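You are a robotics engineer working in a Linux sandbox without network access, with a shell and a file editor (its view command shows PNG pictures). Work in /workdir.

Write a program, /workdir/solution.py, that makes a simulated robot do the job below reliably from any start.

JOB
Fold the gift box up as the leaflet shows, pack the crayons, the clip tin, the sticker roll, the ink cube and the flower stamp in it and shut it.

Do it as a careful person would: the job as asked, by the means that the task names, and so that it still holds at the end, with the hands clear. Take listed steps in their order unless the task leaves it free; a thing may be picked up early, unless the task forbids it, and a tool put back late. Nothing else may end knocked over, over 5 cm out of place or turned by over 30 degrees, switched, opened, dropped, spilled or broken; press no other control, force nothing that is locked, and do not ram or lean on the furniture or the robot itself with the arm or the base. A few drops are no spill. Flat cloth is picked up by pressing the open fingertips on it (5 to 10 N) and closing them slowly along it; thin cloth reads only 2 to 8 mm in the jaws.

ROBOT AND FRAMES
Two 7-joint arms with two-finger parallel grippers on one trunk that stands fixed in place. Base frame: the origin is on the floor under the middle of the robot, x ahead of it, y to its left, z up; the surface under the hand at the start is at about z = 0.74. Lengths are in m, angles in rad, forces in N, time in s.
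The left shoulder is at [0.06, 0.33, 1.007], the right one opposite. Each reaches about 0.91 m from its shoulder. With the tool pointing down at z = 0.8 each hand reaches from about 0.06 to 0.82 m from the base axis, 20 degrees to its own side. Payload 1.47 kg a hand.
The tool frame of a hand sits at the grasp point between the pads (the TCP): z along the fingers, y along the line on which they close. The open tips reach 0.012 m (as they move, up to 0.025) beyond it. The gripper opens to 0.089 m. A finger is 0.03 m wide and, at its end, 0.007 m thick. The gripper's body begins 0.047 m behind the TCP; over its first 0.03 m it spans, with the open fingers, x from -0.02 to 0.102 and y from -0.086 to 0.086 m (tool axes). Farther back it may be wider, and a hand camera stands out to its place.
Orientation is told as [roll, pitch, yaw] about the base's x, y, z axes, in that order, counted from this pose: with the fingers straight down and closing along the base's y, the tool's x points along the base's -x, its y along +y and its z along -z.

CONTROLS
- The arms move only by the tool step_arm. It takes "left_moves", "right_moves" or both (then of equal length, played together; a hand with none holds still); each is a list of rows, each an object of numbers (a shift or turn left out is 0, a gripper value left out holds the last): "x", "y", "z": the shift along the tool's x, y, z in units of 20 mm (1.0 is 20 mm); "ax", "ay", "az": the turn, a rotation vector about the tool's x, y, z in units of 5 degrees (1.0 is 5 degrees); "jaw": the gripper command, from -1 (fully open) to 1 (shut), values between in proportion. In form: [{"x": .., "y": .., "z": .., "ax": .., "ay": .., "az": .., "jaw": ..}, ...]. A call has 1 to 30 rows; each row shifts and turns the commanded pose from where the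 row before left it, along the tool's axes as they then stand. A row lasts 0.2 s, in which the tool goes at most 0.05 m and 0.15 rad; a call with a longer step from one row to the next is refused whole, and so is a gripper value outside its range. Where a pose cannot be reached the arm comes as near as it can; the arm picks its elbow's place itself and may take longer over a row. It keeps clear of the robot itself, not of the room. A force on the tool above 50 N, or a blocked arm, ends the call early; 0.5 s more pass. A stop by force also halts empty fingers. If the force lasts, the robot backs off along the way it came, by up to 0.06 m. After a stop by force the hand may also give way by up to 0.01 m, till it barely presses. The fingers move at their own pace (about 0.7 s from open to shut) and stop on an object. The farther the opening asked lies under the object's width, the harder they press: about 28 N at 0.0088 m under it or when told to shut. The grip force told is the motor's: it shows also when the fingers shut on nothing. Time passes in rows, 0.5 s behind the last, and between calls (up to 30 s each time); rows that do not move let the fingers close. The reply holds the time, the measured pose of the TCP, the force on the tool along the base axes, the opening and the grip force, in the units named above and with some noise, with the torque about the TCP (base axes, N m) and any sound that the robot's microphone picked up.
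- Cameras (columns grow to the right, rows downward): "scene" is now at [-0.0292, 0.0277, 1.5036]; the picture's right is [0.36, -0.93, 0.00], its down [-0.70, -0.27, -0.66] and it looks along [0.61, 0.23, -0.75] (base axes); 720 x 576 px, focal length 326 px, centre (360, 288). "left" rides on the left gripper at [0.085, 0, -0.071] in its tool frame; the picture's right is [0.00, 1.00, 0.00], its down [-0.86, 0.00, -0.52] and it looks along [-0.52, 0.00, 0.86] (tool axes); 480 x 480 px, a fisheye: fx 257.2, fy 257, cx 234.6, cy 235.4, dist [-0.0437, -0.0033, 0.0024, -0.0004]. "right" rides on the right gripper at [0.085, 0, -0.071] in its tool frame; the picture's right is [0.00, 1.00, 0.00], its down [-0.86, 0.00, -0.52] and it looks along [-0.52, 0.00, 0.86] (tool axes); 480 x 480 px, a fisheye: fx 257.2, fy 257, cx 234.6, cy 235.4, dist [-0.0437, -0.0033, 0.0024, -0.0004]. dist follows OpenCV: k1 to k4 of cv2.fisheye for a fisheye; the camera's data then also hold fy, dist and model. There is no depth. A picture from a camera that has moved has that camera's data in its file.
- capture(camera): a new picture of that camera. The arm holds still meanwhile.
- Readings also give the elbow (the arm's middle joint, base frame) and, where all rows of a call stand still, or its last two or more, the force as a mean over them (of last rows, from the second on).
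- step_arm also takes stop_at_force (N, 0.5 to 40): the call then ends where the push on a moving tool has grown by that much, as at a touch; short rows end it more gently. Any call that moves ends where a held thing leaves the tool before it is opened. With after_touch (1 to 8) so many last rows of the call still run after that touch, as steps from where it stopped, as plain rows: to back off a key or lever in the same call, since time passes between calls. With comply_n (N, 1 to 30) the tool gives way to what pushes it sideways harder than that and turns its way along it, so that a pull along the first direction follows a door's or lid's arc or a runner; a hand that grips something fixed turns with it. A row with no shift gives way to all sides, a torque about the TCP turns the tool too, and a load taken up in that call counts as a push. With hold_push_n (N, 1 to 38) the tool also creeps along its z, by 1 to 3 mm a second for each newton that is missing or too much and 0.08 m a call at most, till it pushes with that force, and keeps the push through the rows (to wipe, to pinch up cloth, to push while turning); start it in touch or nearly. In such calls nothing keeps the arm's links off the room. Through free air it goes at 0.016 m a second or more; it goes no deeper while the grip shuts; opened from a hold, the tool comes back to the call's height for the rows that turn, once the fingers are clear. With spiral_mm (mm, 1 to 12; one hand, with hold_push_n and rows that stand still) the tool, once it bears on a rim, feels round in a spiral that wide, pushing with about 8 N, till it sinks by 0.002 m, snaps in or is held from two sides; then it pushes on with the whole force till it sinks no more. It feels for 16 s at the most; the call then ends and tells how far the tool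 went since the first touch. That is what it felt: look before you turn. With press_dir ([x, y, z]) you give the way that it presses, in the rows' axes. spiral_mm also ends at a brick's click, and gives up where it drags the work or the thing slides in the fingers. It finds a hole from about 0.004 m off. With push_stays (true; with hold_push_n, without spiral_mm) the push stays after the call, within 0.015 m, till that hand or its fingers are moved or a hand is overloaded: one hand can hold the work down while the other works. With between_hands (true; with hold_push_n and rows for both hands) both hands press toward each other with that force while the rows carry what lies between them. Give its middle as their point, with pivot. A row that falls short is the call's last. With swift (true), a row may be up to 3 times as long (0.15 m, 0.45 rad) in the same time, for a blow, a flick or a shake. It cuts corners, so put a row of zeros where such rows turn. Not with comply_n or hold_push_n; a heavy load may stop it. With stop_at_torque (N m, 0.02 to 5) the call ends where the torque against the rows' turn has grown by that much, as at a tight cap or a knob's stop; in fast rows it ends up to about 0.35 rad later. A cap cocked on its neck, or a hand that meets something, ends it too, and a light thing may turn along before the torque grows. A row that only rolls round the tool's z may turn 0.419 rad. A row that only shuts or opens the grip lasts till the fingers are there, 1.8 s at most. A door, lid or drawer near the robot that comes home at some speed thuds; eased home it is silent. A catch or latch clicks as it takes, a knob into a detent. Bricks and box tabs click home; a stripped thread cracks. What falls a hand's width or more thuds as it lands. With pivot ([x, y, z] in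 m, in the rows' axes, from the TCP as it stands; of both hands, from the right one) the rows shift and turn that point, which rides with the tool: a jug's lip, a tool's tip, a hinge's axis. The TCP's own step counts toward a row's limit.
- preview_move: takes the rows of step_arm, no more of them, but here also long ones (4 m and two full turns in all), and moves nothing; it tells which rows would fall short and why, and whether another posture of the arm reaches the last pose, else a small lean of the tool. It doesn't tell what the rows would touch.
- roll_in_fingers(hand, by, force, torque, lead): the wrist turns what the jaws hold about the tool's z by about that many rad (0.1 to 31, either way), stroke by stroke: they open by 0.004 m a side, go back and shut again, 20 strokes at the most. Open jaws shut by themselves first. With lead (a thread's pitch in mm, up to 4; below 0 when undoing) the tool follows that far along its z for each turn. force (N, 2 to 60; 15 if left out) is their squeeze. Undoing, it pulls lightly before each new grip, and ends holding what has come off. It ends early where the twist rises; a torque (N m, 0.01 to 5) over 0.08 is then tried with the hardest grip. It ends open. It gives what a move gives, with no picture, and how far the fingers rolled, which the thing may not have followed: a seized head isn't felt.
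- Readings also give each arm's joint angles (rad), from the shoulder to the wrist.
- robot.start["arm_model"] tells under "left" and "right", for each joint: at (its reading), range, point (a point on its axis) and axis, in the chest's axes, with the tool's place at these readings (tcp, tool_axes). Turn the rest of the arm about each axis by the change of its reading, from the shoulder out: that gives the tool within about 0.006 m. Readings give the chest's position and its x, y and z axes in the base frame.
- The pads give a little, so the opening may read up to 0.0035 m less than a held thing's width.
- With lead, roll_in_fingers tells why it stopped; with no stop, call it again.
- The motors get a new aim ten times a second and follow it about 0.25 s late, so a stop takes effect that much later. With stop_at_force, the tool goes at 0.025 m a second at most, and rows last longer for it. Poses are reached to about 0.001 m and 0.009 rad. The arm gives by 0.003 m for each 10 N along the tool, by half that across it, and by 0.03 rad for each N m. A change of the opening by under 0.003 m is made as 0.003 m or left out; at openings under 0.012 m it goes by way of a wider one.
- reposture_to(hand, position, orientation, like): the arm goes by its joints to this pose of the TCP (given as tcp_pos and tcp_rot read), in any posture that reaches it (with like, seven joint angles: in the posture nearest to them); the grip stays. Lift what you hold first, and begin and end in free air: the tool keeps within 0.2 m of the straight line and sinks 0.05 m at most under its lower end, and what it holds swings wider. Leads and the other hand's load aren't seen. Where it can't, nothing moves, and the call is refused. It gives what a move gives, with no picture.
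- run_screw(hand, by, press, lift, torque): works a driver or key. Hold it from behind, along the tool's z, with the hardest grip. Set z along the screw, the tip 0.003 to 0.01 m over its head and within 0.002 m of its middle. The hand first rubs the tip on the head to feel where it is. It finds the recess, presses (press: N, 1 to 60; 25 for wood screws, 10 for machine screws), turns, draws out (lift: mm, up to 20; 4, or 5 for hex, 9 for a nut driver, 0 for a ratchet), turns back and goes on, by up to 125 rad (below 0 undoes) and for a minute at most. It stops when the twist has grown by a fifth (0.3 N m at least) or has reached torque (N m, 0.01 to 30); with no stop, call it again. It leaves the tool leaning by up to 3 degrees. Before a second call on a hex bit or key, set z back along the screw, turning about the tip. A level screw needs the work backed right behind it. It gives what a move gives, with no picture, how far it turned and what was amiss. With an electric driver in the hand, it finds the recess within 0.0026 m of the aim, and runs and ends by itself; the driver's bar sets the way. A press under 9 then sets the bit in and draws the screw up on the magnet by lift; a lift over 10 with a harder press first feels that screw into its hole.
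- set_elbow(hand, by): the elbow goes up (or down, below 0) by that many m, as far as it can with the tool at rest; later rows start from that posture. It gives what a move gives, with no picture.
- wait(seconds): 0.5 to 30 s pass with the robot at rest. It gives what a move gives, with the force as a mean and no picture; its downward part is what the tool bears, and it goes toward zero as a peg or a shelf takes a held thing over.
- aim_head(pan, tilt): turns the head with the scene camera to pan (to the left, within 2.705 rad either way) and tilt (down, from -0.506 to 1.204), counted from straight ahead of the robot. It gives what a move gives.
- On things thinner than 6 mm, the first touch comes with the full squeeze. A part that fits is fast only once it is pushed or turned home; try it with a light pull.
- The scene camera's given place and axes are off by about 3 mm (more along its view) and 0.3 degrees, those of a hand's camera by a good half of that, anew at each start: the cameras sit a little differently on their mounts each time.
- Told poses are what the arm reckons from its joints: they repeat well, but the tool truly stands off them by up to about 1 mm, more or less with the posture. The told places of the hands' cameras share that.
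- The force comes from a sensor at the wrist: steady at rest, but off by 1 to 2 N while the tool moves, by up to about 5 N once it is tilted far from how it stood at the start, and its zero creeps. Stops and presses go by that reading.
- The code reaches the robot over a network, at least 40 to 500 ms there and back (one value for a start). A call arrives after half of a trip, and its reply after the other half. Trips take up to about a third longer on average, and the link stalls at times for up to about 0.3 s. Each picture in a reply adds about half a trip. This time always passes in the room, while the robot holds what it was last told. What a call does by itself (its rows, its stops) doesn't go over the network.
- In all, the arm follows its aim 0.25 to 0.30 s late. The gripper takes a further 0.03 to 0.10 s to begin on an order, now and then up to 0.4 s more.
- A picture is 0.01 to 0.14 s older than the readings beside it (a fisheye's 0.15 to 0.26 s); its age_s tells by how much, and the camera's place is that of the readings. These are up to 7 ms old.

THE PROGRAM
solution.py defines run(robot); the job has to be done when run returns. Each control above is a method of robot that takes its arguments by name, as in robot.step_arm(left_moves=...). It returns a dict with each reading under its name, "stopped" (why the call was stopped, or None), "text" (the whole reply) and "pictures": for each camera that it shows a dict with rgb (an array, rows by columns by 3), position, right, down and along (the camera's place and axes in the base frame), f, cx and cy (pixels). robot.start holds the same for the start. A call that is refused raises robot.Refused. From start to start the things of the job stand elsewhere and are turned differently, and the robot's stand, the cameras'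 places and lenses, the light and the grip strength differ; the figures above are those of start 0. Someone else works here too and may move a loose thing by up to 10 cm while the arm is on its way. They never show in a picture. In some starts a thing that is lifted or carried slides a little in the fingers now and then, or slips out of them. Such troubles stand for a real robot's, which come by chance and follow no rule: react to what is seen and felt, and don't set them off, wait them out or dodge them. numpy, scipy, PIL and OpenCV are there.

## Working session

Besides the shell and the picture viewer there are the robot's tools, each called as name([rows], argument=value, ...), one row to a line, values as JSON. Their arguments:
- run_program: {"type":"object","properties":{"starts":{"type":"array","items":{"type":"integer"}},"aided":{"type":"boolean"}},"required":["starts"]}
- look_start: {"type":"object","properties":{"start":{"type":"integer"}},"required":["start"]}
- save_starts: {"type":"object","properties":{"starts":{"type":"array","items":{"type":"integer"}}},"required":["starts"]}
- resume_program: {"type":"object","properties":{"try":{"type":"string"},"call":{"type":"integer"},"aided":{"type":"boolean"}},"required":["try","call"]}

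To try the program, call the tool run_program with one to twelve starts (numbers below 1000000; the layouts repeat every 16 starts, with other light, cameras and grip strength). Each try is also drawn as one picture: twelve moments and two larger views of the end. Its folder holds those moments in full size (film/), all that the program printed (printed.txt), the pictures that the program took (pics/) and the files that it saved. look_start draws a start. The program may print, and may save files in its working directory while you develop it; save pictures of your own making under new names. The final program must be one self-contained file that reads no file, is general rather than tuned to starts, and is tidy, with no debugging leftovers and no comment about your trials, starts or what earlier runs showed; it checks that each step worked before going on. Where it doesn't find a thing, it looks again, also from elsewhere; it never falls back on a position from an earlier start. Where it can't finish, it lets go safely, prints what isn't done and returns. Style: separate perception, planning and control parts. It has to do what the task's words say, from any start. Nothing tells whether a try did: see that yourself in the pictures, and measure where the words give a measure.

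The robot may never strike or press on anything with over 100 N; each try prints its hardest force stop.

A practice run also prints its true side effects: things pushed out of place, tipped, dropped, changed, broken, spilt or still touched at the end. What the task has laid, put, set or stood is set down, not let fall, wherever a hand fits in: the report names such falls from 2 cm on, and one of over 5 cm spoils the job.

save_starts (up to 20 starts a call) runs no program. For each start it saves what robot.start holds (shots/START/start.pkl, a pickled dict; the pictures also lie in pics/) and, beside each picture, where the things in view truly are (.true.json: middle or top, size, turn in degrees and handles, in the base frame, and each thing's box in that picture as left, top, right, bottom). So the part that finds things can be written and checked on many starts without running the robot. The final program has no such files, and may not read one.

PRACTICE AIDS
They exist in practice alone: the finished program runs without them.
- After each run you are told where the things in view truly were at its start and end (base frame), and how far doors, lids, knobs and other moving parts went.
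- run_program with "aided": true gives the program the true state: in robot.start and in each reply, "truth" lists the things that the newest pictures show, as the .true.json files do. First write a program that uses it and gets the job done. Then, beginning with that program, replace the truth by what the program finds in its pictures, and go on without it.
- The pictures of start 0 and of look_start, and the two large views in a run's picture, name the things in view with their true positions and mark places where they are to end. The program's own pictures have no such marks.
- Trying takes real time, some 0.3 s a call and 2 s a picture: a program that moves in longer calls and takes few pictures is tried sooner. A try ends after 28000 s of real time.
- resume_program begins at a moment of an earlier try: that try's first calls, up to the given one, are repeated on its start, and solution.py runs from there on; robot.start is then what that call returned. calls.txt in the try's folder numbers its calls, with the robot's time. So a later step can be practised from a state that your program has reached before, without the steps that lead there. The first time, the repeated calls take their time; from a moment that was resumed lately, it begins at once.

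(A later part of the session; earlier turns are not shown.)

```bash
cd /workdir; cat src/p4_steps.py
```

```text
# ======================================================================================
# Control: the steps of the job
# ======================================================================================

HOME = {"left": Pose(vec(390, 400, 380), ori(15), OPEN), "right": Pose(vec(390, -280, 380), ori(), OPEN)}
LEFT_ELBOW_OUT = [1.0, -0.7, -0.8, 2.0, -0.5, 1.7, -2.6]
HEAD_AIMS = ((0.2, 0.95), (0.35, 0.85), (0.05, 1.05))
PARKED = Pose(vec(-20, 230, 150), ori(0, -10))
FROM_SIDE = Pose(vec(0, -150, 200), ori(0, 20), OPEN)
FROM_TOP = Pose(vec(45, -52, 195), ori(-90, 20), OPEN)
FROM_BEHIND = Pose(vec(40, -90, 220), ori(-170, 15), OPEN)
FROM_FRONT = Pose(vec(-50, -120, 180), ori(-30, 15), OPEN)
WORK_AREA = vec(450, -100)
LID_HINGE = BACK_HINGE + Z * WALL


class Work:
    """The hands, and what has been seen of the table, the box and the things."""

    def __init__(self, robot):
        self.hands, self.tints, self.mount = Hands(robot), [], np.zeros(6)
        self.scene = self.table = self.box = self.goal = None
        self.things, self.bumps = {}, []

    def believe(self, box):
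        self.box, self.hands.place = box, box.place

    def view(self, pose=None):
        """A picture from the right hand, which first goes to the pose if there is one."""
        if pose is not None:
            self.hands.go(right=pose, still=1)
        return View(self.hands.picture("right"), self.tints, self.mount)

    def look(self, poses, folds=(), calibrate=False):
        """See where the box stands and measure the folds, which are given with their expected angles."""
        views = [self.view(pose) for pose in poses]
        for another in (FROM_FRONT, FROM_SIDE.shifted(Z * 50), None):
            box = measure_box(views, self.box.with_folds(dict(folds)), list(folds), self.mount if calibrate else None)
            if box:
                self.hands.set_right_elbow()
                return self.believe(box)
            if another:
                views.append(self.view(another))
        raise Failed("the box is not to be seen")

    def park_left(self, pose=PARKED):
        self.hands.go(left=pose)
        self.hands.reposture("left")

    def move_box(self, stage):
        """By the wall that the left hand holds, draw the box to the best place for this stage."""
        place = choose_place(self.table, stage, self.box.place)
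        u, v, yaw = relative(place, self.box.place)
        self.hands.go(left=self.hands.aim("left").swung(turn(Z, yaw), 0).shifted(vec(u, v, 0)), step=12, swing=3)
        self.believe(Box(place, self.box.folds))

    def withdraw(self):
        """Let go, and take the hands up and to their own sides, as far as that can be done."""
        hands = self.hands
        for hand in SIDE:
            with contextlib.suppress(Failed):
                hands.let_go(hand)
        for hand, rest in (("right", FROM_SIDE), ("left", PARKED)) if self.box else ():
            u, v, z = hands.pose(hand).tip
            with contextlib.suppress(Failed):
                hands.go(**{hand: [Pose(vec(u, v, max(z, 90))), Pose(rest.tip), rest]})
            hands.reposture(hand)

    def unfolded(self, least, *names):
        return [name for name in names if self.box.angle(name) < least]


# ---- Laying the blank where both hands can work on it ----

def survey(work):
    """With the arms out of the way, map the table and find the blank."""
    hands = work.hands
    hands.place = np.zeros(3)
    hands.go(**HOME)
    hands.reposture("left", LEFT_ELBOW_OUT)
    hands.set_right_elbow()
    for pan, tilt in HEAD_AIMS:
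        hands.call("aim_head", pan=pan, tilt=tilt)
        work.scene = View(hands.picture("scene"), [])
        work.table = TableMap(work.scene)
        box = find_blank(work.scene, work.table)
        if box:
            work.goal = choose_place(work.table, SIDES_STAGE, box.place)
            found = {name: find_thing(work.scene, name, WORK_AREA, 330) for name in THINGS}
            work.things = {name: matches[0].lie for name, matches in found.items() if matches}
            return work.believe(box)
    raise Failed("the flat box is not to be seen")


def slide(hands, grips, route):
    """Press on both side flaps and slide the blank, a little too far as it lags behind the fingers."""
    hands.press(11, **grips)
    start, paths, last = {hand: hands.aim(hand) for hand in SIDE}, {hand: [] for hand in SIDE}, np.zeros(3)
    for place in route:
        move = relative(place, hands.place) * [1.2, 1.2, 1.35]
        count = int(np.linalg.norm((move - last) / [12, 12, 3.5])) + 1
        for u, v, yaw in np.linspace(last, move, count + 1)[1:]:
            for hand, grip in grips.items():
                paths[hand].append(start[hand].shifted(turn(Z, yaw) @ grip.tip - grip.tip + vec(u, v, 0)))
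        last = move
    hands.go(**paths, still=1)
    hands.lift(*SIDE)


def lay_out(work):
    hands = work.hands
    survey(work)
    for _ in range(5):
        route = slide_route(work.table, work.box.place, work.goal)
        grips = slide_grips([work.box.place] + route)
        hands.go(**{hand: grip.shifted(Z * 70) for hand, grip in grips.items()}, still=1)
        seen = fit_box([work.view()], work.box, mount=work.mount.copy())
        if seen.support["all"] < 0.6 or np.linalg.norm(seen.place - work.box.place) > 15:
            survey(work)
            continue
        if not near(work.box.place, work.goal, 20, 6):
            slide(hands, grips, route)
            work.believe(Box(work.goal))
        work.park_left()
        work.look([FROM_BEHIND, FROM_TOP, FROM_SIDE], calibrate=True)
        if near(work.box.place, work.goal, 30, 10):
            return
    raise Failed("the flat box does not slide to where it can be folded")


# ---- Side walls and ears ----

RIGHT_HINGE = -V * HALF_WIDTH + Z * SKIN
BESIDE_BLANK = pad_at(vec(0, 141, 2), ori(0, -4), OPEN, -V)


def pin(hands, hand, v, lean, **other):
    """Hold the card down with shut fingers, while the other hand goes to its pose."""
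    axes = ori(0, -lean * SIDE[hand])
    pose = Pose(vec(0, v * SIDE[hand], CARD + tip_drop(axes)), axes, 0)
    hands.go(**{hand: pose.shifted(Z * 65)}, **other)
    hands.press(20, **{hand: pose})


def crease_right(hands):
    """With the right flap held down, push on the blank's far edge and raise all the rest by it."""
    def edge(angle):
        return polar(RIGHT_HINGE, V, angle, 2 * HALF_WIDTH + WALL, -1.0)

    def carried(angle, push):
        return Pose(start + edge(angle) - edge(0) - give @ polar(0, V, angle, push))

    hands.go(left=BESIDE_BLANK, ease=True, still=2)
    zero, give = hands.force("left"), hands.give("left")
    hands.seek("left", -Z, 1.5, zero)
    touching = hands.aim("left").shifted(V * (HALF_WIDTH + WALL - 141))
    hands.go(left=[touching, touching.shifted(-give @ V * 3)], step=3, still=2)
    hands.seek("left", -V, 6, zero)
    start = hands.pose("left").tip
    hands.go(left=[carried(a, 6) for a in (1, 2.5, 4.5, 7.5, 11, *np.linspace(15, 48, 8))]
             + [carried(a, 5) for a in (42, 36, 30, 24, 19)] + [carried(16, 0), carried(16, -20)], step=20)


def crease_left(hands, goal):
    """Scoop up the raised left flap, pinch it and fold it up while drawing the blank to the goal."""
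    def scoop(angle, along, opening=OPEN):
        return pad_at(polar(RIGHT_HINGE, V, angle, along, -SKIN), ori(0, -40), opening, -V)

    def pinched(angle):
        return Pose(polar(RIGHT_HINGE, V, angle, 202), ori(0, angle - 90), 0)

    hands.go(left=[scoop(15, 255), scoop(9, 250), scoop(1.35, 245)], ease=True)
    hands.go(left=[scoop(*p) for p in ((1.45, 227), (2, 218), (5, 214), (10, 211), (16, 207))]
             + [scoop(a, 202) for a in (22, 29, 36, 43, 50)] + [scoop(50, 202, 45), scoop(50, 202, 15), pinched(50)],
             step=20, still=2)
    hands.expect_grip("left", 1.2, 6, "the left flap")
    hands.go(left=[pinched(a) for a in (55, 60, 65, 70, 65, 60, 55, 50)])
    hands.lift("right", by=vec(0, -25, 70))
    move = relative(goal, hands.place) + V * 11
    path = []
    for share in np.linspace(0, 1, 13)[1:]:
        angle, hinge = 50 + 45 * share, polar(RIGHT_HINGE, V, 50.3 - 50 * share, 2 * HALF_WIDTH)
        pose = Pose(polar(hinge, V, angle, 18.8), ori(0, angle - 90))
        path.append(pose.swung(turn(Z, move[2] * share), 0).shifted(move * [share, share, 0]))
    hands.go(left=path)
    hands.place = goal
    tip = hands.aim("left").tip
    hands.go(left=[Pose(tip + V * 5, ori(0, -10)), Pose(tip + vec(0, 8, 5), ori(0, -20), 45), Pose(vec(0, 125, 75))],
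             step=15)


def crease_sides(work):
    """Bend both side flaps off the table, so that a finger gets under them."""
    if work.unfolded(14, "right side"):
        pin(work.hands, "right", 116, 25, left=BESIDE_BLANK.shifted(Z * 48))
        crease_right(work.hands)
    else:
        pin(work.hands, "right", 116, 25, left=BESIDE_BLANK.shifted(vec(0, 15, 70)))
    crease_left(work.hands, work.goal)
    work.box.place = work.goal
    work.park_left()
    work.look([FROM_TOP, FROM_SIDE], {"left side": 46, "right side": 25})
    if work.unfolded(14, "left side", "right side"):
        raise Failed("the side flaps stay flat")


def fold_side(hands, hand, rest):
    """Push a side wall over as far as it goes, so that it springs back to upright."""
    out = V * SIDE[hand]
    hinge = out * HALF_WIDTH + Z * SKIN

    def finger(angle):
        if angle < 60:
            edge = polar(hinge, out, angle, WALL, -SKIN)
            return edge + out * 4 - Z * min(edge[2] - 3, 11)
        return polar(hinge, out, angle, np.interp(angle, (100, 130), (33, 38)), -SKIN) + out * 4 - Z * 2.3

    pin(hands, OTHER[hand], 40, 15, **{hand: Pose(out * 160 + Z * 80, ori(0, -30 * SIDE[hand]), 0)})
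    hands.go(**{hand: [Pose(out * 150 + Z * 45), Pose(finger(rest - 10) + out * 8)]}, ease=True)
    give = hands.give(hand)
    pushes = [(a, 2) for a in np.arange(rest, 136, 7)] + [(140, 6), (143, 10), (146, 14), (149, 18), (152, 20), (153, 21)]
    hands.go(**{hand: [Pose(finger(a) + give @ (polar(0, out, a, 0, push) - out * 3 * (a < 60))) for a, push in pushes]},
             still=6)
    hands.go(**{hand: [Pose(finger(140)), Pose(finger(95) + Z * 15), Pose(out * 125 + Z * 70)]})
    hands.lift(OTHER[hand], by=Z * 80)


def ears(*hands):
    return [f"{hand} {end} ear" for hand in hands for end in ("front", "back")]


def fold_sides(work):
    for hand in ("right", "left"):
        if work.unfolded(76, hand + " side"):
            fold_side(work.hands, hand, np.clip(work.box.angle(hand + " side"), 20, 45))
    work.park_left()
    work.look([FROM_TOP, FROM_SIDE], {"left side": 82, "right side": 82, **dict.fromkeys(ears(*SIDE), -31)})
    if work.unfolded(76, "left side", "right side"):
        raise Failed("a side wall does not stay up")


def crimp_ear(hands, hand, end, gap):
    """Sweep an ear round with one finger and squeeze it against its wall, so that it stays square."""
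    out, ahead = V * SIDE[hand], U * end
    hinge = out * HALF_WIDTH + ahead * EAR_HINGE

    def sweep(angle, opening=None, height=7):
        along, back = ahead * cosd(angle) - out * sind(angle), out * cosd(angle) + ahead * sind(angle)
        point = (hinge + along * np.interp(angle, (25, 80, 110, 160), (46, 33, 33, 38))
                 + back * (SKIN + 15.3 * abs(back[0])) + out * 8 * np.clip(3 * back @ out, 0, 1)
                 + Z * (height + np.interp(angle, (20, 70), (1.5, 3))))
        axes = ori(0, -SIDE[hand] * np.interp(angle, (20, 70), (10, 0)))
        return pad_at(point, axes, opening or np.interp(angle, (30, 80), (0, 44)), out)

    def squeeze(opening):
        return pad_at(hinge - ahead * 22 + out * SKIN + Z * 11, ori(), opening, -out)

    hands.go(**{hand: [sweep(-65, height=65), sweep(-65)]}, ease=True)
    hands.go(**{hand: [sweep(a) for a in (*range(-55, 16, 10), *range(25, 116, 15))]
                + [sweep(128, 36), squeeze(27), squeeze(gap)]}, step=25, still=2)
    hands.go(**{hand: [squeeze(27), sweep(125), sweep(105), sweep(85), sweep(75, 44), sweep(75, 44, 70)]}, step=25)


def crimp_ears(work, hand):
    for name, end, gap in zip(ears(hand), (-1, 1), (17, 13)):
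        if work.unfolded(77, name):
            crimp_ear(work.hands, hand, end, gap if work.box.angle(name) < 40 else gap - 3)


def fold_left_ears(work):
    hands = work.hands
    pin(hands, "right", 40, 15, left=Pose(vec(-60, 150, 90), ori(0, -10), 0))
    crimp_ears(work, "left")
    hands.lift("right", by=Z * 80)
    work.park_left([hands.aim("left").shifted(Z * 30), PARKED])
    work.look([FROM_TOP, FROM_SIDE], {"left side": 82, **dict.fromkeys(ears("left"), 86)})
    if work.unfolded(77, *ears("left")):
        raise Failed("a left ear does not stay in")


def hold_left_wall(work):
    hands, grip = work.hands, Pose(vec(10, HALF_WIDTH, 16), ori(180), 36)
    if hands.aim("left").tip[2] > 50:
        hands.go(left=[grip.shifted(vec(0, 50, 100)), grip.shifted(Z * 55)])
        hands.go(left=grip, ease=True)
        hands.go(left=[grip.opened(18), grip.opened(0)], still=2)
        work.box.folds["left side"] = 90
    hands.expect_grip("left", 1.2, 6, "the left wall")


def fold_right_ears(work):
    hold_left_wall(work)
    work.look([FROM_SIDE])
    crimp_ears(work, "right")
    work.hands.go(right=work.hands.aim("right").shifted(Z * 30))
    work.look([FROM_FRONT, FROM_SIDE], {"right side": 82, **dict.fromkeys(ears("right"), 85)})
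    if work.unfolded(77, *ears("right")):
        raise Failed("a right ear does not stay in")


# ---- Front wall ----

RIM_HINGE = FRONT_HINGE + Z * 43.2


def raise_front(hands):
    """Tip the box back to get a finger under the front panel, and push that upright."""
    def behind(edge, lean, overlap):
        axes = ori(90, 24, -lean)
        return Pose(edge + axes[:, 2] * overlap - axes[:, 1] * np.sign(axes[0, 1]) * 7.5, axes, 0)

    def edge(angle):
        return polar(FRONT_HINGE, -U, angle, 91.4, -SKIN)

    def tipped(pose, angle):
        return pose.swung(turn(V, angle), U * HALF_DEPTH)

    held, under = hands.aim("left"), behind(turn(V, 12) @ (edge(0) - U * HALF_DEPTH) + vec(HALF_DEPTH, 0, -5), 28, 16)
    hands.go(right=Pose(vec(20, -110, 170), ori(90), 0))
    hands.set_right_elbow(-0.5)
    hands.go(left=tipped(held, 12), right=under.shifted(vec(-22, 0, 45)))
    hands.go(right=[under.shifted(-U * 22), under], step=20, ease=True)
    hands.go(left=[tipped(held, a) for a in (9, 6, 3, 0)] + [held.shifted(-Z * 1.5)],
             right=[behind(edge(a) + U * min(6, a / 10), np.interp(a, (45, 84), (28, 0)), np.interp(a, (45, 90), (16, 9)))
                    for a in (29, 30, 32, 35, 42, 49, 56, 63, 70, 77, 84, 90)], step=20, still=1)


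def roll_over(hands):
    """Push the top of the front panel over the ears, then draw it down against the wall with the far finger."""
    def over(angle, opening=0):
        point = (polar(RIM_HINGE, -U, 90 + angle, np.interp(angle, (14, 48), (41, 33)), -SKIN)
                 + U * np.interp(angle, (0, 15, 70), (6, 10, 3)))
        return Pose(point - U * (opening / 2 + 7.5) + Z * 6.1 * min(1, angle / 40), ori(90, 24), opening)

    def astride(angle, along):
        hinge = polar(RIM_HINGE, -U, 90 + min(angle - 12, 98), 6.5)
        point, roll = polar(hinge, -U, 90 + angle, along, -SKIN), np.interp(angle, (90, 135), (24, 14))
        return pad_at(point + U + Z * 15 * sind(roll), ori(90, roll), point[0] + np.interp(angle, (105, 125), (79, 73)), -U)

    hands.go(right=[over(a) for a in (7, 14, 21, 28, 28, 38, 48, 58, 68)] + [over(72, 18), over(76, 35), over(84, 35)],
             step=15, still=1)
    hands.go(right=[astride(*p) for p in ((95, 26), (105, 28), (115, 31), (125, 35), (135, 38), (145, 41), (152, 43))],
             step=15, still=1)
    hands.go(right=round_front_wall(6, 8, 31), step=5, swing=2.3)
    hands.go(right=[round_front_wall(*p) for p in ((5, 8, 26), (5, 8, 22), (6, 6, 19), (7, 4, 16), (8, 2, 13))])


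def round_front_wall(height, pitch, opening):
    """The fingers on both sides of the doubled wall, the far one pressing at this height."""
    point = vec(opening - 72 - (43 - height) * sind(max(pitch, 0)), 0, height + 3.6)
    return pad_at(point, ori(90, 14, pitch), opening, -U)


def squeeze_front(hands):
    """Squeeze the doubled wall, rocking the hand, until it is so thin that its tabs stand over their slots."""
    for height, pitch in ((10, 1), (13, 3), (13, -1), (10, 3), (15, 1)):
        hands.go(right=round_front_wall(height, pitch, 10).opened(0), still=2)
        if hands.opening("right") < 9.9:
            break
    hands.expect_grip("right", 7, 14, "the doubled front wall")
    hands.bear("right", 8)


def latch_front(hands):
    """Press on the wall's top and ease the squeeze, until both tabs click into their slots."""
    def latched():
        return hands.clicks - clicks >= 2

    clicks, loose, squeezed = hands.clicks, hands.aim("left").opened(30), round_front_wall(10, 0, 10)
    top = Pose(vec(-67, 58, 46.5 + tip_drop(ori(180, -30))), ori(180, -30), 0)
    squeeze_front(hands)
    hands.go(left=[loose, loose.shifted(Z * 60), top.shifted(vec(0, 15, 30))])
    for opening in (14, 18, 14, 24):
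        hands.press(12, left=top)
        hands.go(right=squeezed.opened(opening), still=3)
        if latched():
            break
        hands.go(left=top.shifted(Z * 8), step=5)
        squeeze_front(hands)
    hands.bear("left", 8)
    hands.go(right=[squeezed.opened(30)] * 3 + [squeezed.opened(30).backed(65)])
    hands.lift("left", by=vec(0, 40, 60))
    if not latched():
        raise Failed("the tabs do not click into their slots")


def fold_front(work):
    hands = work.hands
    hold_left_wall(work)
    work.move_box(FRONT_STAGE)
    raise_front(hands)
    roll_over(hands)
    latch_front(hands)
    hands.go(left=PARKED._replace(axes=ori(200, -15)), right=FROM_SIDE)
    hands.reposture("left")
    work.box.folds.update({**dict.fromkeys(["left side", "right side", *ears(*SIDE)], 89), "rim": 85, "inner": 95})
    work.look([FROM_SIDE, FROM_TOP], {"front": 89})
    if work.unfolded(84, "front"):
        raise Failed("the front wall does not stay up")


# ---- Back wall, wings and tuck ----

def hold_front_wall(hands):
    grip = Pose(vec(-68.35, 48, 19), ori(-90, -22), 40)
    hands.go(left=grip.backed(75), right=FROM_SIDE._replace(axes=ori(-90, 30)).shifted(U * 80))
    hands.go(left=grip, ease=True)
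    hands.go(left=[grip.opened(22), grip.opened(0)], still=2)
    hands.expect_grip("left", 7, 13, "the front wall")


def raise_lid(hands):
    """Tip the box forward to get a finger under the right wing, and push the lid upright."""
    def under(corner, overlap):
        axes = ori(-90, 40)
        point = corner + axes[:, 2] * overlap / sind(40) - axes[:, 0] * np.sign(axes[1, 0]) * 15
        return pad_at(point, axes, OPEN, -U)

    def corner(angle):
        return polar(BACK_HINGE, U, angle, 125, -SKIN) - V * 122

    def tipped(pose, angle):
        return pose.swung(turn(V, -angle), -U * 73)

    grip, raised = hands.aim("left"), turn(V, -12) @ (corner(0) + U * 73) - vec(73, 0, 14)
    hands.go(left=tipped(grip, 12), right=under(raised, -15))
    hands.go(right=under(raised, 9), step=15, still=1)
    hands.go(left=[tipped(grip, a) for a in (9, 6, 3, 0)] + [grip.shifted(-Z * 1.5)],
             right=[under(corner(a), np.interp(a, (24, 60), (10, 15)))
                    for a in (24, 25, 27, 31, 37, 44, 51, 58, 65, 72, 79, 85, 90)], step=20, still=1)


def wing_pose(hand, angle, opening=0, forward=0.0, outward=31):
    """Fingers on a wing of the upright lid, with the wing folded by `angle`."""
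    side, swing = SIDE[hand], turn(Z, angle * SIDE[hand])
    point = LID_HINGE + V * side * LID_HALF_WIDTH + Z * 96 + swing @ (V * side * outward - U * forward)
    return Pose(point, swing @ ori(90 * side, -20 * side), opening)


def tuck_pose(hand, opening=0, back=90.0, lean=0.0):
    """Fingers on the tuck, with back wall and lid in line at the angle `back`."""
    hinge = polar(BACK_HINGE, U, back, WALL + LID_LENGTH) + V * 50 * SIDE[hand]
    return Pose(polar(hinge, U, 90 + lean, 12), turn(V, -lean) @ ori(-90 * SIDE[hand], -22 * SIDE[hand]), opening)


def take_tuck(hands, hand, via):
    hands.go(**{hand: via + [tuck_pose(hand, 50).backed(50)]})
    hands.go(**{hand: [tuck_pose(hand, opening) for opening in (50, 14, 0)]}, step=20, still=2)
    hands.expect_grip(hand, 1.2, 6, "the tuck")
    hands.bear(hand, 5)


def fold_wing(hands, hand):
    """Twist the pinched wing forward, then squeeze it against the lid so that it stays square."""
    side = SIDE[hand]

    def astride(angle, opening=None):
        swing, half = turn(Z, (angle / 2 - 90) * side), 90 - angle / 2
        point = LID_HINGE + V * side * LID_HALF_WIDTH + Z * 94 + swing @ V * side * (14 - 25 * cosd(half))
        return Pose(point, swing @ ori(90, -20 * side), 50 * sind(half) + CARD * cosd(half) if opening is None else opening)

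    hands.expect_grip(hand, 1.2, 6, f"the {hand} wing")
    hands.go(**{hand: [wing_pose(hand, a) for a in (*np.linspace(0, 125, 9)[1:], 125, *np.linspace(125, 70, 6))]}, still=1)
    loose, round_it = wing_pose(hand, 70, 26), astride(60, 76)
    hands.go(**{hand: [loose, loose.backed(42), loose.backed(42).shifted(V * side * 45),
                       round_it.shifted(vec(20, 62 * side, 40)), round_it.shifted(vec(40, 28 * side, 0))]})
    hands.go(**{hand: round_it}, step=20, still=1)
    hands.go(**{hand: [astride(a) for a in (65, 80, 95, 110, 125, 140, 152)] + [astride(170, 0)]}, step=15, still=3)
    hands.expect_grip(hand, 4.2, 10, f"the folded {hand} wing")
    hands.go(**{hand: [astride(140), astride(110), astride(85), astride(80, 60),
                       astride(80, 60).shifted(vec(0, 25 * side, 36))]}, step=20, still=1)


def fold_lid(work):
    """Raise the back wall and fold wings and tuck, while one hand or the other holds the lid upright."""
    hands = work.hands
    hold_front_wall(hands)
    work.move_box(LID_STAGE)
    raise_lid(hands)
    hands.go(right=[wing_pose("right", 0, OPEN, 43), wing_pose("right", 0, 40, 18.6, 0), wing_pose("right", 0, 14, 5, 0),
                    wing_pose("right", 0, outward=0)], step=20, still=2)
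    hands.expect_grip("right", 1.2, 6, "the lid")
    hands.bear("right", 5)
    loose = hands.pose("left").opened(36)
    take_tuck(hands, "left", [loose, loose.backed(75), Pose(vec(-40, 130, 210), ori(270, -22), 50)])
    hands.go(right=[wing_pose("right", 0, opening, outward=outward) for opening, outward in ((0, 0), (20, 0), (20, 31), (0, 31))],
             step=20, still=2)
    fold_wing(hands, "right")
    take_tuck(hands, "right", [Pose(vec(60, -115, 225), ori(90, 22), 50)])
    hands.go(left=[tuck_pose("left"), tuck_pose("left", 30), tuck_pose("left", 30).backed(50),
                   Pose(vec(50, 135, 250), ori(180, -20), 40), wing_pose("left", 0, 40).backed(60)])
    hands.go(left=[wing_pose("left", 0, opening) for opening in (40, 14, 0)], step=20, still=2)
    fold_wing(hands, "left")
    hands.go(left=Pose(vec(-20, 240, 250), ori(160, -15), 26))
    hands.go(right=[tuck_pose("right", 0, 90 - 50 * share, 55 * share) for share in np.linspace(0.1, 1, 10)], still=1)
    hands.go(right=[tuck_pose("right", 0, 40 + 5 * share, 55 - 40 * share) for share in np.linspace(0.25, 1, 4)]
             + [tuck_pose("right", 30, 45, 15), tuck_pose("right", 30, 45, 15).backed(60)], still=1)
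    work.look([FROM_SIDE, FROM_FRONT], {"back": 41, "tuck": 54, "left wing": 92, "right wing": 92})
    if work.unfolded(25, "back", "tuck") or work.unfolded(80, "left wing", "right wing"):
        raise Failed("the lid's folds do not stay")
```

```bash
cd /workdir; cat src/p5_pack.py src/p6_run.py src/p2_plan.py
```

```text
# ---- Packing ----

HOVER, CARRY, CROSS = 65.0, 29.0, 49.0
SEARCH_PLACES = flat((0, -240), (0, -110), (0, 10), (-110, -200), (110, -200), (0, -360))


def look_round(work, name, place):
    """Look at a place from two or three sides: the thing if the views agree on it, and each view's matches."""
    point, views, matches = lying(name, place).into(work.box.place).middle, [], []
    for pose in vantages(point, work.box):
        views.append(work.view(pose))
        matches.append(find_thing(views[-1], name, place, 200, work.box))
        found = triangulate(matches, work.box)
        if found or len(views) == 2 and not any(matches):
            break
    work.hands.set_right_elbow()
    if abs(point[0]) < HALF_DEPTH and abs(point[1]) < HALF_WIDTH:
        work.believe(measure_box(views, work.box) or work.box)
    for other, last in work.things.items():
        if other != name:
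            seen = triangulate([find_thing(view, other, last.middle, 120, work.box) for view in views[:2]], work.box)
            work.things[other] = seen.lie if seen else last
    return found, sum(matches, [])


def locate(work, name):
    """See how the thing lies; if it is not where it was, look all round."""
    places = list(placed(SEARCH_PLACES, work.box.place))
    for place in [work.things[name].middle] + places if name in work.things else places:
        for _ in range(2):
            found, matches = look_round(work, name, place)
            if found and np.linalg.norm((found.lie.middle - place)[:2]) < 80:
                work.things[name] = found.lie
                return found.lie.into(work.box.place)
            if not matches:
                break
            place = (found or min(matches, key=lambda m: m.misfit)).lie.middle
    raise Failed(f"no picture shows the {name}")


def reach_for(work, name):
    """Bring the open fingers round the thing, looking on the way whether it still lies there."""
    def still_there(tolerance):
        return overhang(work.view(), work.things[name]) < tolerance + lie.tilt() / 10

    hands = work.hands
    for _ in range(4):
        lie = locate(work, name)
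        others = [other.into(work.box.place).points() for other in work.things.values() if other.name != name]
        pick, put = plan_transfer(lie, others + work.bumps, work.box)
        hands.go(right=pick.shifted(Z * HOVER), still=1)
        if not still_there(5):
            continue
        hands.go(right=pick.shifted(Z * 28), still=1)
        if hands.go(right=pick, touch=8, still=1):
            pick = hands.pose("right").shifted(Z * 0.5)
        if still_there(5):
            if pick.tip[2] < lie.middle[2] + 4 + lie.tilt() / 6:
                return pick, settled(put, lie, pick)
            work.bumps.append(pick.tip + np.outer((1, -1), pick.axes[:, 1]) * (pick.opening / 2 + 4))
        hands.go(right=[pick.shifted(Z * 15), pick.shifted(Z * HOVER)])
    raise Failed(f"the fingers do not get round the {name}")


def carry(work, name, pick, put):
    """Take the thing, carry it low, and bring it down on the box's floor."""
    def check_grip():
        hands.expect_grip("right", width - 7, width + 4, "the " + name)

    hands, width = work.hands, THINGS[name].width
    hands.go(right=[pick.opened(width + 2), pick.opened(width - 9)], still=2)
    check_grip()
    hands.carrying, held = True, put.opened(width - 9)
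    gate = held.shifted(V * (-HALF_WIDTH - 55 - put.tip[1]))
    if pick.tip[1] < gate.tip[1]:
        route = [Pose(pick.tip + Z * CARRY), gate.shifted(Z * CARRY), gate.shifted(Z * CROSS)]
    else:
        route = [Pose(pick.tip + Z * CROSS)]
    hands.go(right=route + [held.shifted(Z * CROSS)], step=25, still=1)
    check_grip()
    box = measure_box([work.view()], work.box)
    if box and not near(box.place, work.box.place, 5, 3):
        work.believe(box)
    hands.go(right=[held.shifted(Z * CROSS), held.shifted(Z * 26)], still=1)
    hands.go(right=Pose(vec(*put.tip[:2], CARD + 2 + tip_drop(put.axes))), touch=4, still=1)


def set_down(work, name, opening):
    """Lower what the right hand still holds till it stands, open the fingers and rise."""
    hands, pose = work.hands, work.hands.pose("right")
    if hands.carrying:
        hands.carrying, work.things[name] = False, lying(name, pose.out_of(hands.place).tip)
        if pose.tip[2] > CARD + GRIP_HEIGHT + 7 and hands.opening("right") > pose.opening + 2:
            hands.go(right=Pose(pose.tip * [1, 1, 0] + Z * GRIP_HEIGHT), touch=3, still=1)
    down = hands.pose("right").opened(max(opening, hands.opening("right")))
    hands.go(right=[down] * 3 + [down.shifted(Z * 15), Pose(down.tip * [1, 1, 0] + Z * (HOVER + 30))])


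def pack(work, name):
    pick, put = reach_for(work, name)
    try:
        carry(work, name, pick, put)
    finally:
        set_down(work, name, put.opening)
    work.bumps.clear()
    if not at_spot(locate(work, name)):
        raise Failed(f"the {name} did not come to lie flat at the right place")


# ---- Shutting ----

def on_lid(back, lid, along):
    return polar(polar(BACK_HINGE, U, back, WALL), U, back + lid, along, -SKIN)


def shut(work):
    """Push the lid over from behind, while the right hand guides the tuck in behind the front wall."""
    def guide(u, z, lean):
        axes = turn(V, -lean) @ ori(0, 18)
        return Pose(vec(u, 0, z + tip_drop(ori(0, 18), 24)) + axes[:, 0] * 15, axes, 24)

    def behind(back):
        return pad_at(on_lid(back, 0, LID_LENGTH) + vec(8, 0, -22), ori(90, -8), 0, U)

    def pushing(lid, along, lean, opening=68):
        axes, outward = turn(V, lean) @ ori(90), polar(0, U, 90 + lid, 0, -1)
        return pad_at(on_lid(90, lid, along) + outward * max(0, -7 * axes[:, 1] @ outward), axes, opening, U)

    def astride(lid, force):
        lean = np.degrees(np.arccos((74 - on_lid(90, lid, 62)[0]) / 68))
        return pushing(lid, 62, lean).shifted(-give @ Z * force)

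    hands = work.hands
    waiting, first = guide(-74, 22, 18), behind(min(work.box.angle("back"), 40) - 5)
    hands.reposture("left")
    hands.go(right=[Pose(vec(-60, -130, 130)), waiting.backed(70)])
    hands.go(right=[waiting.shifted(-U * 8), waiting], ease=True)
    hands.go(left=first.shifted(vec(25, 0, 140)))
    hands.go(left=first.shifted(U * 25))
    hands.call("set_elbow", hand="left", by=0.15)
    hands.go(left=[first] + [behind(back) for back in range(40, 91, 5)], step=20)
    marks = (0, 20, 35, 50, 58, 64)
    hands.go(left=[pushing(lid, np.interp(lid, marks, (108, 105, 88, 68, 60, 56)),
                           np.interp(lid, marks, (5, 12, 20, 26, 29, 29)), min(68, 3.4 * lid)) for lid in range(4, 65, 4)],
             step=20)
    give = hands.give("left")
    hands.go(left=astride(64, 3), step=4, still=1)
    hands.go(right=[guide(-92, 35, 15), guide(-94, 92, 5), guide(-86, 92, 5)], step=20)
    hands.go(right=[guide(u, z, 5) for u, z in ((-77, 83), (-67, 75), (-57, 70), (-49, 68))], step=6, still=1)
    for lid, force, u, z in ((69, 4, -53, 58), (74, 5, -57, 50), (78, 6, -60, 49), (81, 6, -62, 49)):
        hands.go(left=astride(lid, force), right=guide(u, z, 5), step=4, still=1)
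    hands.go(right=[guide(-80, 55, 10), guide(-90, 110, 10)])
    hands.go(left=[astride(85, 7), astride(85, 7), astride(90, 8)], step=4, still=2)
    off = astride(90, 0)
    hands.go(left=[off, off.shifted(vec(5, 0, 8)), off.shifted(vec(25, 0, 70))], step=15)
    hands.go(left=Pose(vec(40, 220, 230), ori(60, -10)), right=FROM_FRONT)
    work.box.folds.update({"tuck": 88, "left wing": 90, "right wing": 90})
    work.look([FROM_FRONT, FROM_SIDE], {"back": 89, "lid": 92})
    if work.box.angle("back") + work.box.angle("lid") < 176:
        raise Failed("the lid does not stay shut")


# ======================================================================================
# Run
# ======================================================================================

# Each step with the folds to measure anew before it is tried again, and the number of tries.
Step = namedtuple("Step", "task action folds tries")
STEPS = [
    Step("lay the box out", lay_out, None, 2),
    Step("crease the side flaps", crease_sides, ["left side", "right side"], 3),
    Step("fold the side walls up", fold_sides, ["left side", "right side"], 3),
    Step("fold the left ears in", fold_left_ears, ["left side", *ears("left")], 3),
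    Step("fold the right ears in", fold_right_ears, ["right side", *ears("right")], 3),
    Step("fold and latch the front wall", fold_front, ["front"], 1),
    Step("fold back wall, wings and tuck", fold_lid, ["back"], 1),
    *(Step(f"pack the {name}", functools.partial(pack, name=name), [], 5) for name in THINGS),
    Step("shut the lid", shut, ["back", "lid"], 1),
]


def attempt(work, step):
    """Do the step; after a mishap let go, look at the box and try again. Tells whether it worked."""
    for count in range(step.tries):
        try:
            if count and step.folds is not None:
                work.look([FROM_TOP, FROM_SIDE], {name: work.box.angle(name) for name in step.folds})
            step.action(work)
            return True
        except (Failed, work.hands.robot.Refused) as trouble:
            print(f"Trouble while trying to {step.task}: {trouble}.")
            work.withdraw()
    return False


def run(robot):
    work = Work(robot)
    for index, step in enumerate(STEPS):
        if not attempt(work, step):
            print("Not done:", "; ".join(step.task for step in STEPS[index:]) + ".")
            return
    print("The box is folded, packed and shut.")

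# ======================================================================================
# Planning
# ======================================================================================

SHOULDER = {"left": vec(60, 330, 267), "right": vec(60, -330, 267)}
WRIST_BACK, WRIST_ASIDE = 271.0, 76.0
ARM_FOLDED, ARM_STRETCHED = 134.0, 649.0
WRIST_TURN = 356.0


def blank_outline():
    """Points round the flat blank and along its middle."""
    points = Box((0, 0, 0)).points()
    outer = points[(np.abs(points[:, 1]) > 105) | (np.abs(points[:, 0] - 60) > 190)][::4]
    return np.vstack([outer, np.outer(range(-80, 221, 60), U)])


def flat(*points):
    return np.c_[points, np.zeros(len(points))]


# In the box's frame: what must lie on the table, and the room that the left hand takes beside the box.
FOOTING = flat((-75, 92), (-75, -92), (0, 160), (0, -160), (282, 0))
LEFT_ROOM = flat((-110, 320), (-50, 320), (10, 320), (60, 310), (95, 270), (130, 230), (155, 195), (0, 200), (80, 200))
BLANK = blank_outline()
WALLS_AND_LID = np.vstack([BLANK[BLANK[:, 0] > 120], flat(*itertools.product(range(-90, 91, 45), (-115, 0, 115)))])

# For each stage of the job, the room that it takes and the poses that are hardest to reach.
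Stage = namedtuple("Stage", "room left right")
SIDES_STAGE = Stage(
    np.vstack([BLANK, LEFT_ROOM, flat(*((u, -160) for u in range(-90, 91, 30)), (-120, -140), (120, -140))]),
    [Pose(vec(-114, 95, 8), ori(0, -10))], [Pose(vec(93, -91, 103), ori())])
FRONT_STAGE = Stage(
    np.vstack([WALLS_AND_LID, LEFT_ROOM, flat((-166, -90), (-166, 90), (-215, 0))]),
    [Pose(vec(-67, 58, 43), ori(180, -30))], [Pose(vec(-180, 6, 57), ori(90, 24, -28)), Pose(vec(-61, 0, 12), ori(90, 14, 8))])
LID_STAGE = Stage(
    np.vstack([WALLS_AND_LID, LEFT_ROOM, flat((195, -140), (175, 160), (235, 115), (295, 70))]),
    [Pose(vec(-72, 48, 20), ori(-90, -22, -12)), Pose(vec(250, 0, 220), ori(90, -8))],
    [Pose(vec(113, -116, 138), turn(Z, 60) @ ori(90, 20)), Pose(vec(46, -70, 140), turn(Z, -125) @ ori(-90, 20)),
     Pose(vec(-32, 50, 60), ori(-180, 0, -14))])


def wrist_offset(hand, pose, place):
    """From the shoulder to the wrist, and the tool's axis, for a box at `place` (or at each of many)."""
    wrist, ahead = np.moveaxis(placed([pose.backed(WRIST_BACK).tip, pose.backed(WRIST_BACK - 1).tip], place), -2, 0)
    return wrist - SHOULDER[hand], ahead - wrist


def reach_margin(hand, pose, place):
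    """By how much the arm's length allows this pose."""
    offset, axis = wrist_offset(hand, pose, place)
    along = (offset * axis).sum(-1)
    distance = np.hypot(np.sqrt((offset ** 2).sum(-1) - along ** 2) - WRIST_ASIDE, along)
    return np.minimum(ARM_STRETCHED - distance, distance - ARM_FOLDED)


def wrist_turn(pose, place):
    """How far the right arm's last joint is turned from its lower end in this pose."""
    offset, _ = wrist_offset("right", pose, place)
    return np.degrees(np.arctan2(offset[..., 1], offset[..., 0])) - attitude("right", pose.axes)[2] - place[..., 2]


def place_margin(table, stage, places):
    """The least spare room, to other things, the table's edge and the arms' reach, of a box at these places."""
    margins = [table.read(table.room, placed(stage.room, places)).min(-1),
               table.read(table.edge, placed(FOOTING, places)).min(-1) + 5]
    margins += [reach_margin(hand, pose, places) - 5 for hand in SIDE for pose in getattr(stage, hand)]
    margins += [3 * (WRIST_TURN - wrist_turn(pose, places)) for pose in stage.right]
    return np.min(margins, 0)


def choose_place(table, stage, start):
    """The best place for the box in this stage of the job, not needlessly far from `start`."""
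    places = np.array(list(itertools.product(range(340, 580, 6), range(-40, 380, 6), range(-15, 16, 3))), float)
    margin = place_margin(table, stage, places)
    way = np.linalg.norm((places - start) * [1, 1, 2], axis=1)
    return places[np.argmax(np.minimum(margin, 30) + 0.1 * margin - 0.25 * np.abs(places[:, 2]) - 0.08 * way)]


def slide_route(table, start, goal):
    """Places by way of which the blank slides from start to goal, keeping off other things."""
    detours = np.array(list(itertools.product(range(-60, 61, 15), range(-60, 61, 15), (-12, -6, 0, 6, 12))), float)
    vias = (start + goal) / 2 + detours
    share = np.linspace(0.2, 1, 5)[:, None, None]
    route = np.concatenate([start + (vias - start) * share, goal + (vias - goal) * share])
    room = table.read(table.room, placed(BLANK, route)).min(-1)
    footing = table.read(table.edge, placed(FOOTING[2:], route)).min(-1) - 20
    cost = np.clip(20 - np.minimum(room, footing), 0, None).sum(0) + 0.1 * np.linalg.norm(detours * [1, 1, 3], axis=1)
    return [vias[cost.argmin()], goal]


def slide_grips(places):
    """Poses, in the box's frame, from which both hands reach its side flaps at all these places."""
    grips = {}
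    for hand, side in SIDE.items():
        options = []
        for u, roll, pitch in itertools.product((0, -30, -50), (8, 16, 25, 33), (0, -10, -20)):
            axes = turn(Z, -places[0][2]) @ ori(10 + 10 * side, -roll * side, pitch)
            pose = Pose(vec(u, 114 * side, CARD + tip_drop(axes)), axes, 0)
            margin = reach_margin(hand, pose.shifted(Z * 35), np.array(places)).min()
            options.append((min(margin, 40) + 0.2 * u + 0.5 * pitch - 0.3 * abs(roll - 20 + 6 * side), pose))
        grips[hand] = max(options, key=lambda option: option[0])[1]
    return grips


# Where each thing goes in the box: u, v and yaw.
SPOTS = {
    "crayons": (25, -43, -90),
    "clip tin": (23, 25, 0),
    "sticker roll": (-29, 49, 0),
    "ink cube": (-29, -5, 0),
    "flower stamp": (-29, -54, 0),
}
GRIP_HEIGHT = 6.0
Transfer = namedtuple("Transfer", "pick put")


def at_spot(lie):
    """Whether a thing lies in the box so that it leaves room for the others, the tuck and the wings."""
    points, due = lie.points(), lying(lie.name, SPOTS[lie.name], SPOTS[lie.name][2]).points()
    return (points.min(0) > due.min(0) - [7, 7, 12]).all() and (points.max(0) < due.max(0) + [8, 7, 9]).all()


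def hand_clearance(pose, points):
    """The distance of the nearest of these points from the hand's fingers, body and camera."""
    x, y, z = ((points - pose.tip) @ pose.axes).T
    y, back = np.abs(y) - pose.opening / 2, -z
    finger = np.max([np.abs(x) - 15, -y, y - 7 - 0.3 * back, -back], 0)
    body = np.max([np.abs(x) - 20, y - 42, 59 - back], 0)
    camera = np.max([-x, x - 102, y + pose.opening / 2 - 40, 59 - back], 0)
    over_table = pose.backed(59).tip[2] + min(102 * pose.axes[2, 0], 0) - 86 * abs(pose.axes[2, 1]) - 15
    return min(np.min([finger, body, camera]), over_table)


def vantages(point, box):
    """Three poses in reach from which the right hand's camera sees round this point of the box's frame."""
    poses = []
    for yaw in (-135, -45, -205):
        options = [Pose(vec(min(point[0], 60) + u, point[1] + v, 150), ori(yaw, 10), 89.0)
                   for u, v in itertools.product((0, -40, 40, -80), repeat=2)]
        poses.append(max(options, key=lambda p: min(reach_margin("right", p, box.place), 25)
                         - np.linalg.norm((p.tip - point)[:2]) / 10))
    return poses


def grasps(lie):
    """Ways to take a thing: what speaks against each, the hand's pose, and its lean against the level thing."""
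    thing = THINGS[lie.name]
    *tilt, heading = attitude("right", lie.axes @ (TOOL_DOWN if lie.axes[2, 2] > 0 else np.eye(3)))
    for share, lean, yaw, offset, gap in itertools.product(
            (0, 0.5, 1) if lie.tilt() > 12 else (0,), (0, 7, -7, 14, -14, 21, -21), range(0, 360, thing.symmetry),
            (0, 12, -12) if thing.length > 50 else (0,), (18, 10)):
        level = turn(vec(*tilt, 0), share) @ ori(heading + yaw)
        axes = level @ turn(V, lean)
        tip = lie.middle + level @ vec(offset, 0, thing.height / 2 - GRIP_HEIGHT - 8 * sind(abs(lean)))
        tip[2] = max(tip[2], FLOOR + 4 + tip_drop(axes, thing.width + gap))
        askew = np.degrees(np.arcsin(min(abs(axes[:, 1] @ lie.axes[:, 2]), 1)))
        cost = abs(lean) + abs(offset) + (18 - gap) + lie.tilt() * (0.2 * share + 0.8 * (share - 1) ** 2) + askew / 2
        yield cost, Pose(tip, axes, thing.width + gap), lean


def settled(put, lie, pick):
    """`put` shifted so that the thing, taken at `pick`, stands on the box's floor at its spot."""
    held = lie.moved(pick, put)
    return put.shifted(vec(*SPOTS[lie.name][:2] - held.middle[:2], CARD - held.points()[:, 2].min()))


def plan_transfer(lie, obstacles, box):
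    """How to take the thing and set it down at its spot, clear of the box and of these points."""
    def spare_reach(pose, rise):
        usable = 5 < wrist_turn(pose, box.place) < 300
        return reach_margin("right", pose.shifted(Z * rise), box.place) if usable else -np.inf

    def crowding(pose, least):
        clearance = hand_clearance(pose, obstacles)
        return max(0, least + 5 - clearance) + 8 * max(0, least - clearance) + 20 * max(0, -clearance)

    thing, spot, best = THINGS[lie.name], SPOTS[lie.name], (np.inf, None)
    obstacles = np.vstack([Box((0, 0, 0), box.folds).points(), *obstacles])
    for cost, pick, lean in sorted(grasps(lie), key=lambda grasp: grasp[0]):
        if cost > best[0]:
            break
        pick_yaw = attitude("right", pick.axes)[2]
        cost += abs(pick_yaw) / 30 + crowding(pick, 3)
        for yaw in range(spot[2], spot[2] + 360, max(thing.symmetry, 45)) if cost < best[0] else ():
            put = settled(Pose(np.zeros(3), ori(yaw) @ turn(V, lean), thing.width + 6), lie, pick)
            reach = min(spare_reach(pick, 65), spare_reach(put, 55))
            total = (cost + 1.5 * max(0, 20 - reach) + crowding(put, 2)
                     + abs(pick_yaw - attitude("right", put.axes)[2]) / 30)
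            if reach > 2 and total < best[0]:
                best = total, Transfer(pick, put)
    if best[1] is None:
        raise Failed(f"the hand cannot reach the {lie.name}")
    return best[1]
```

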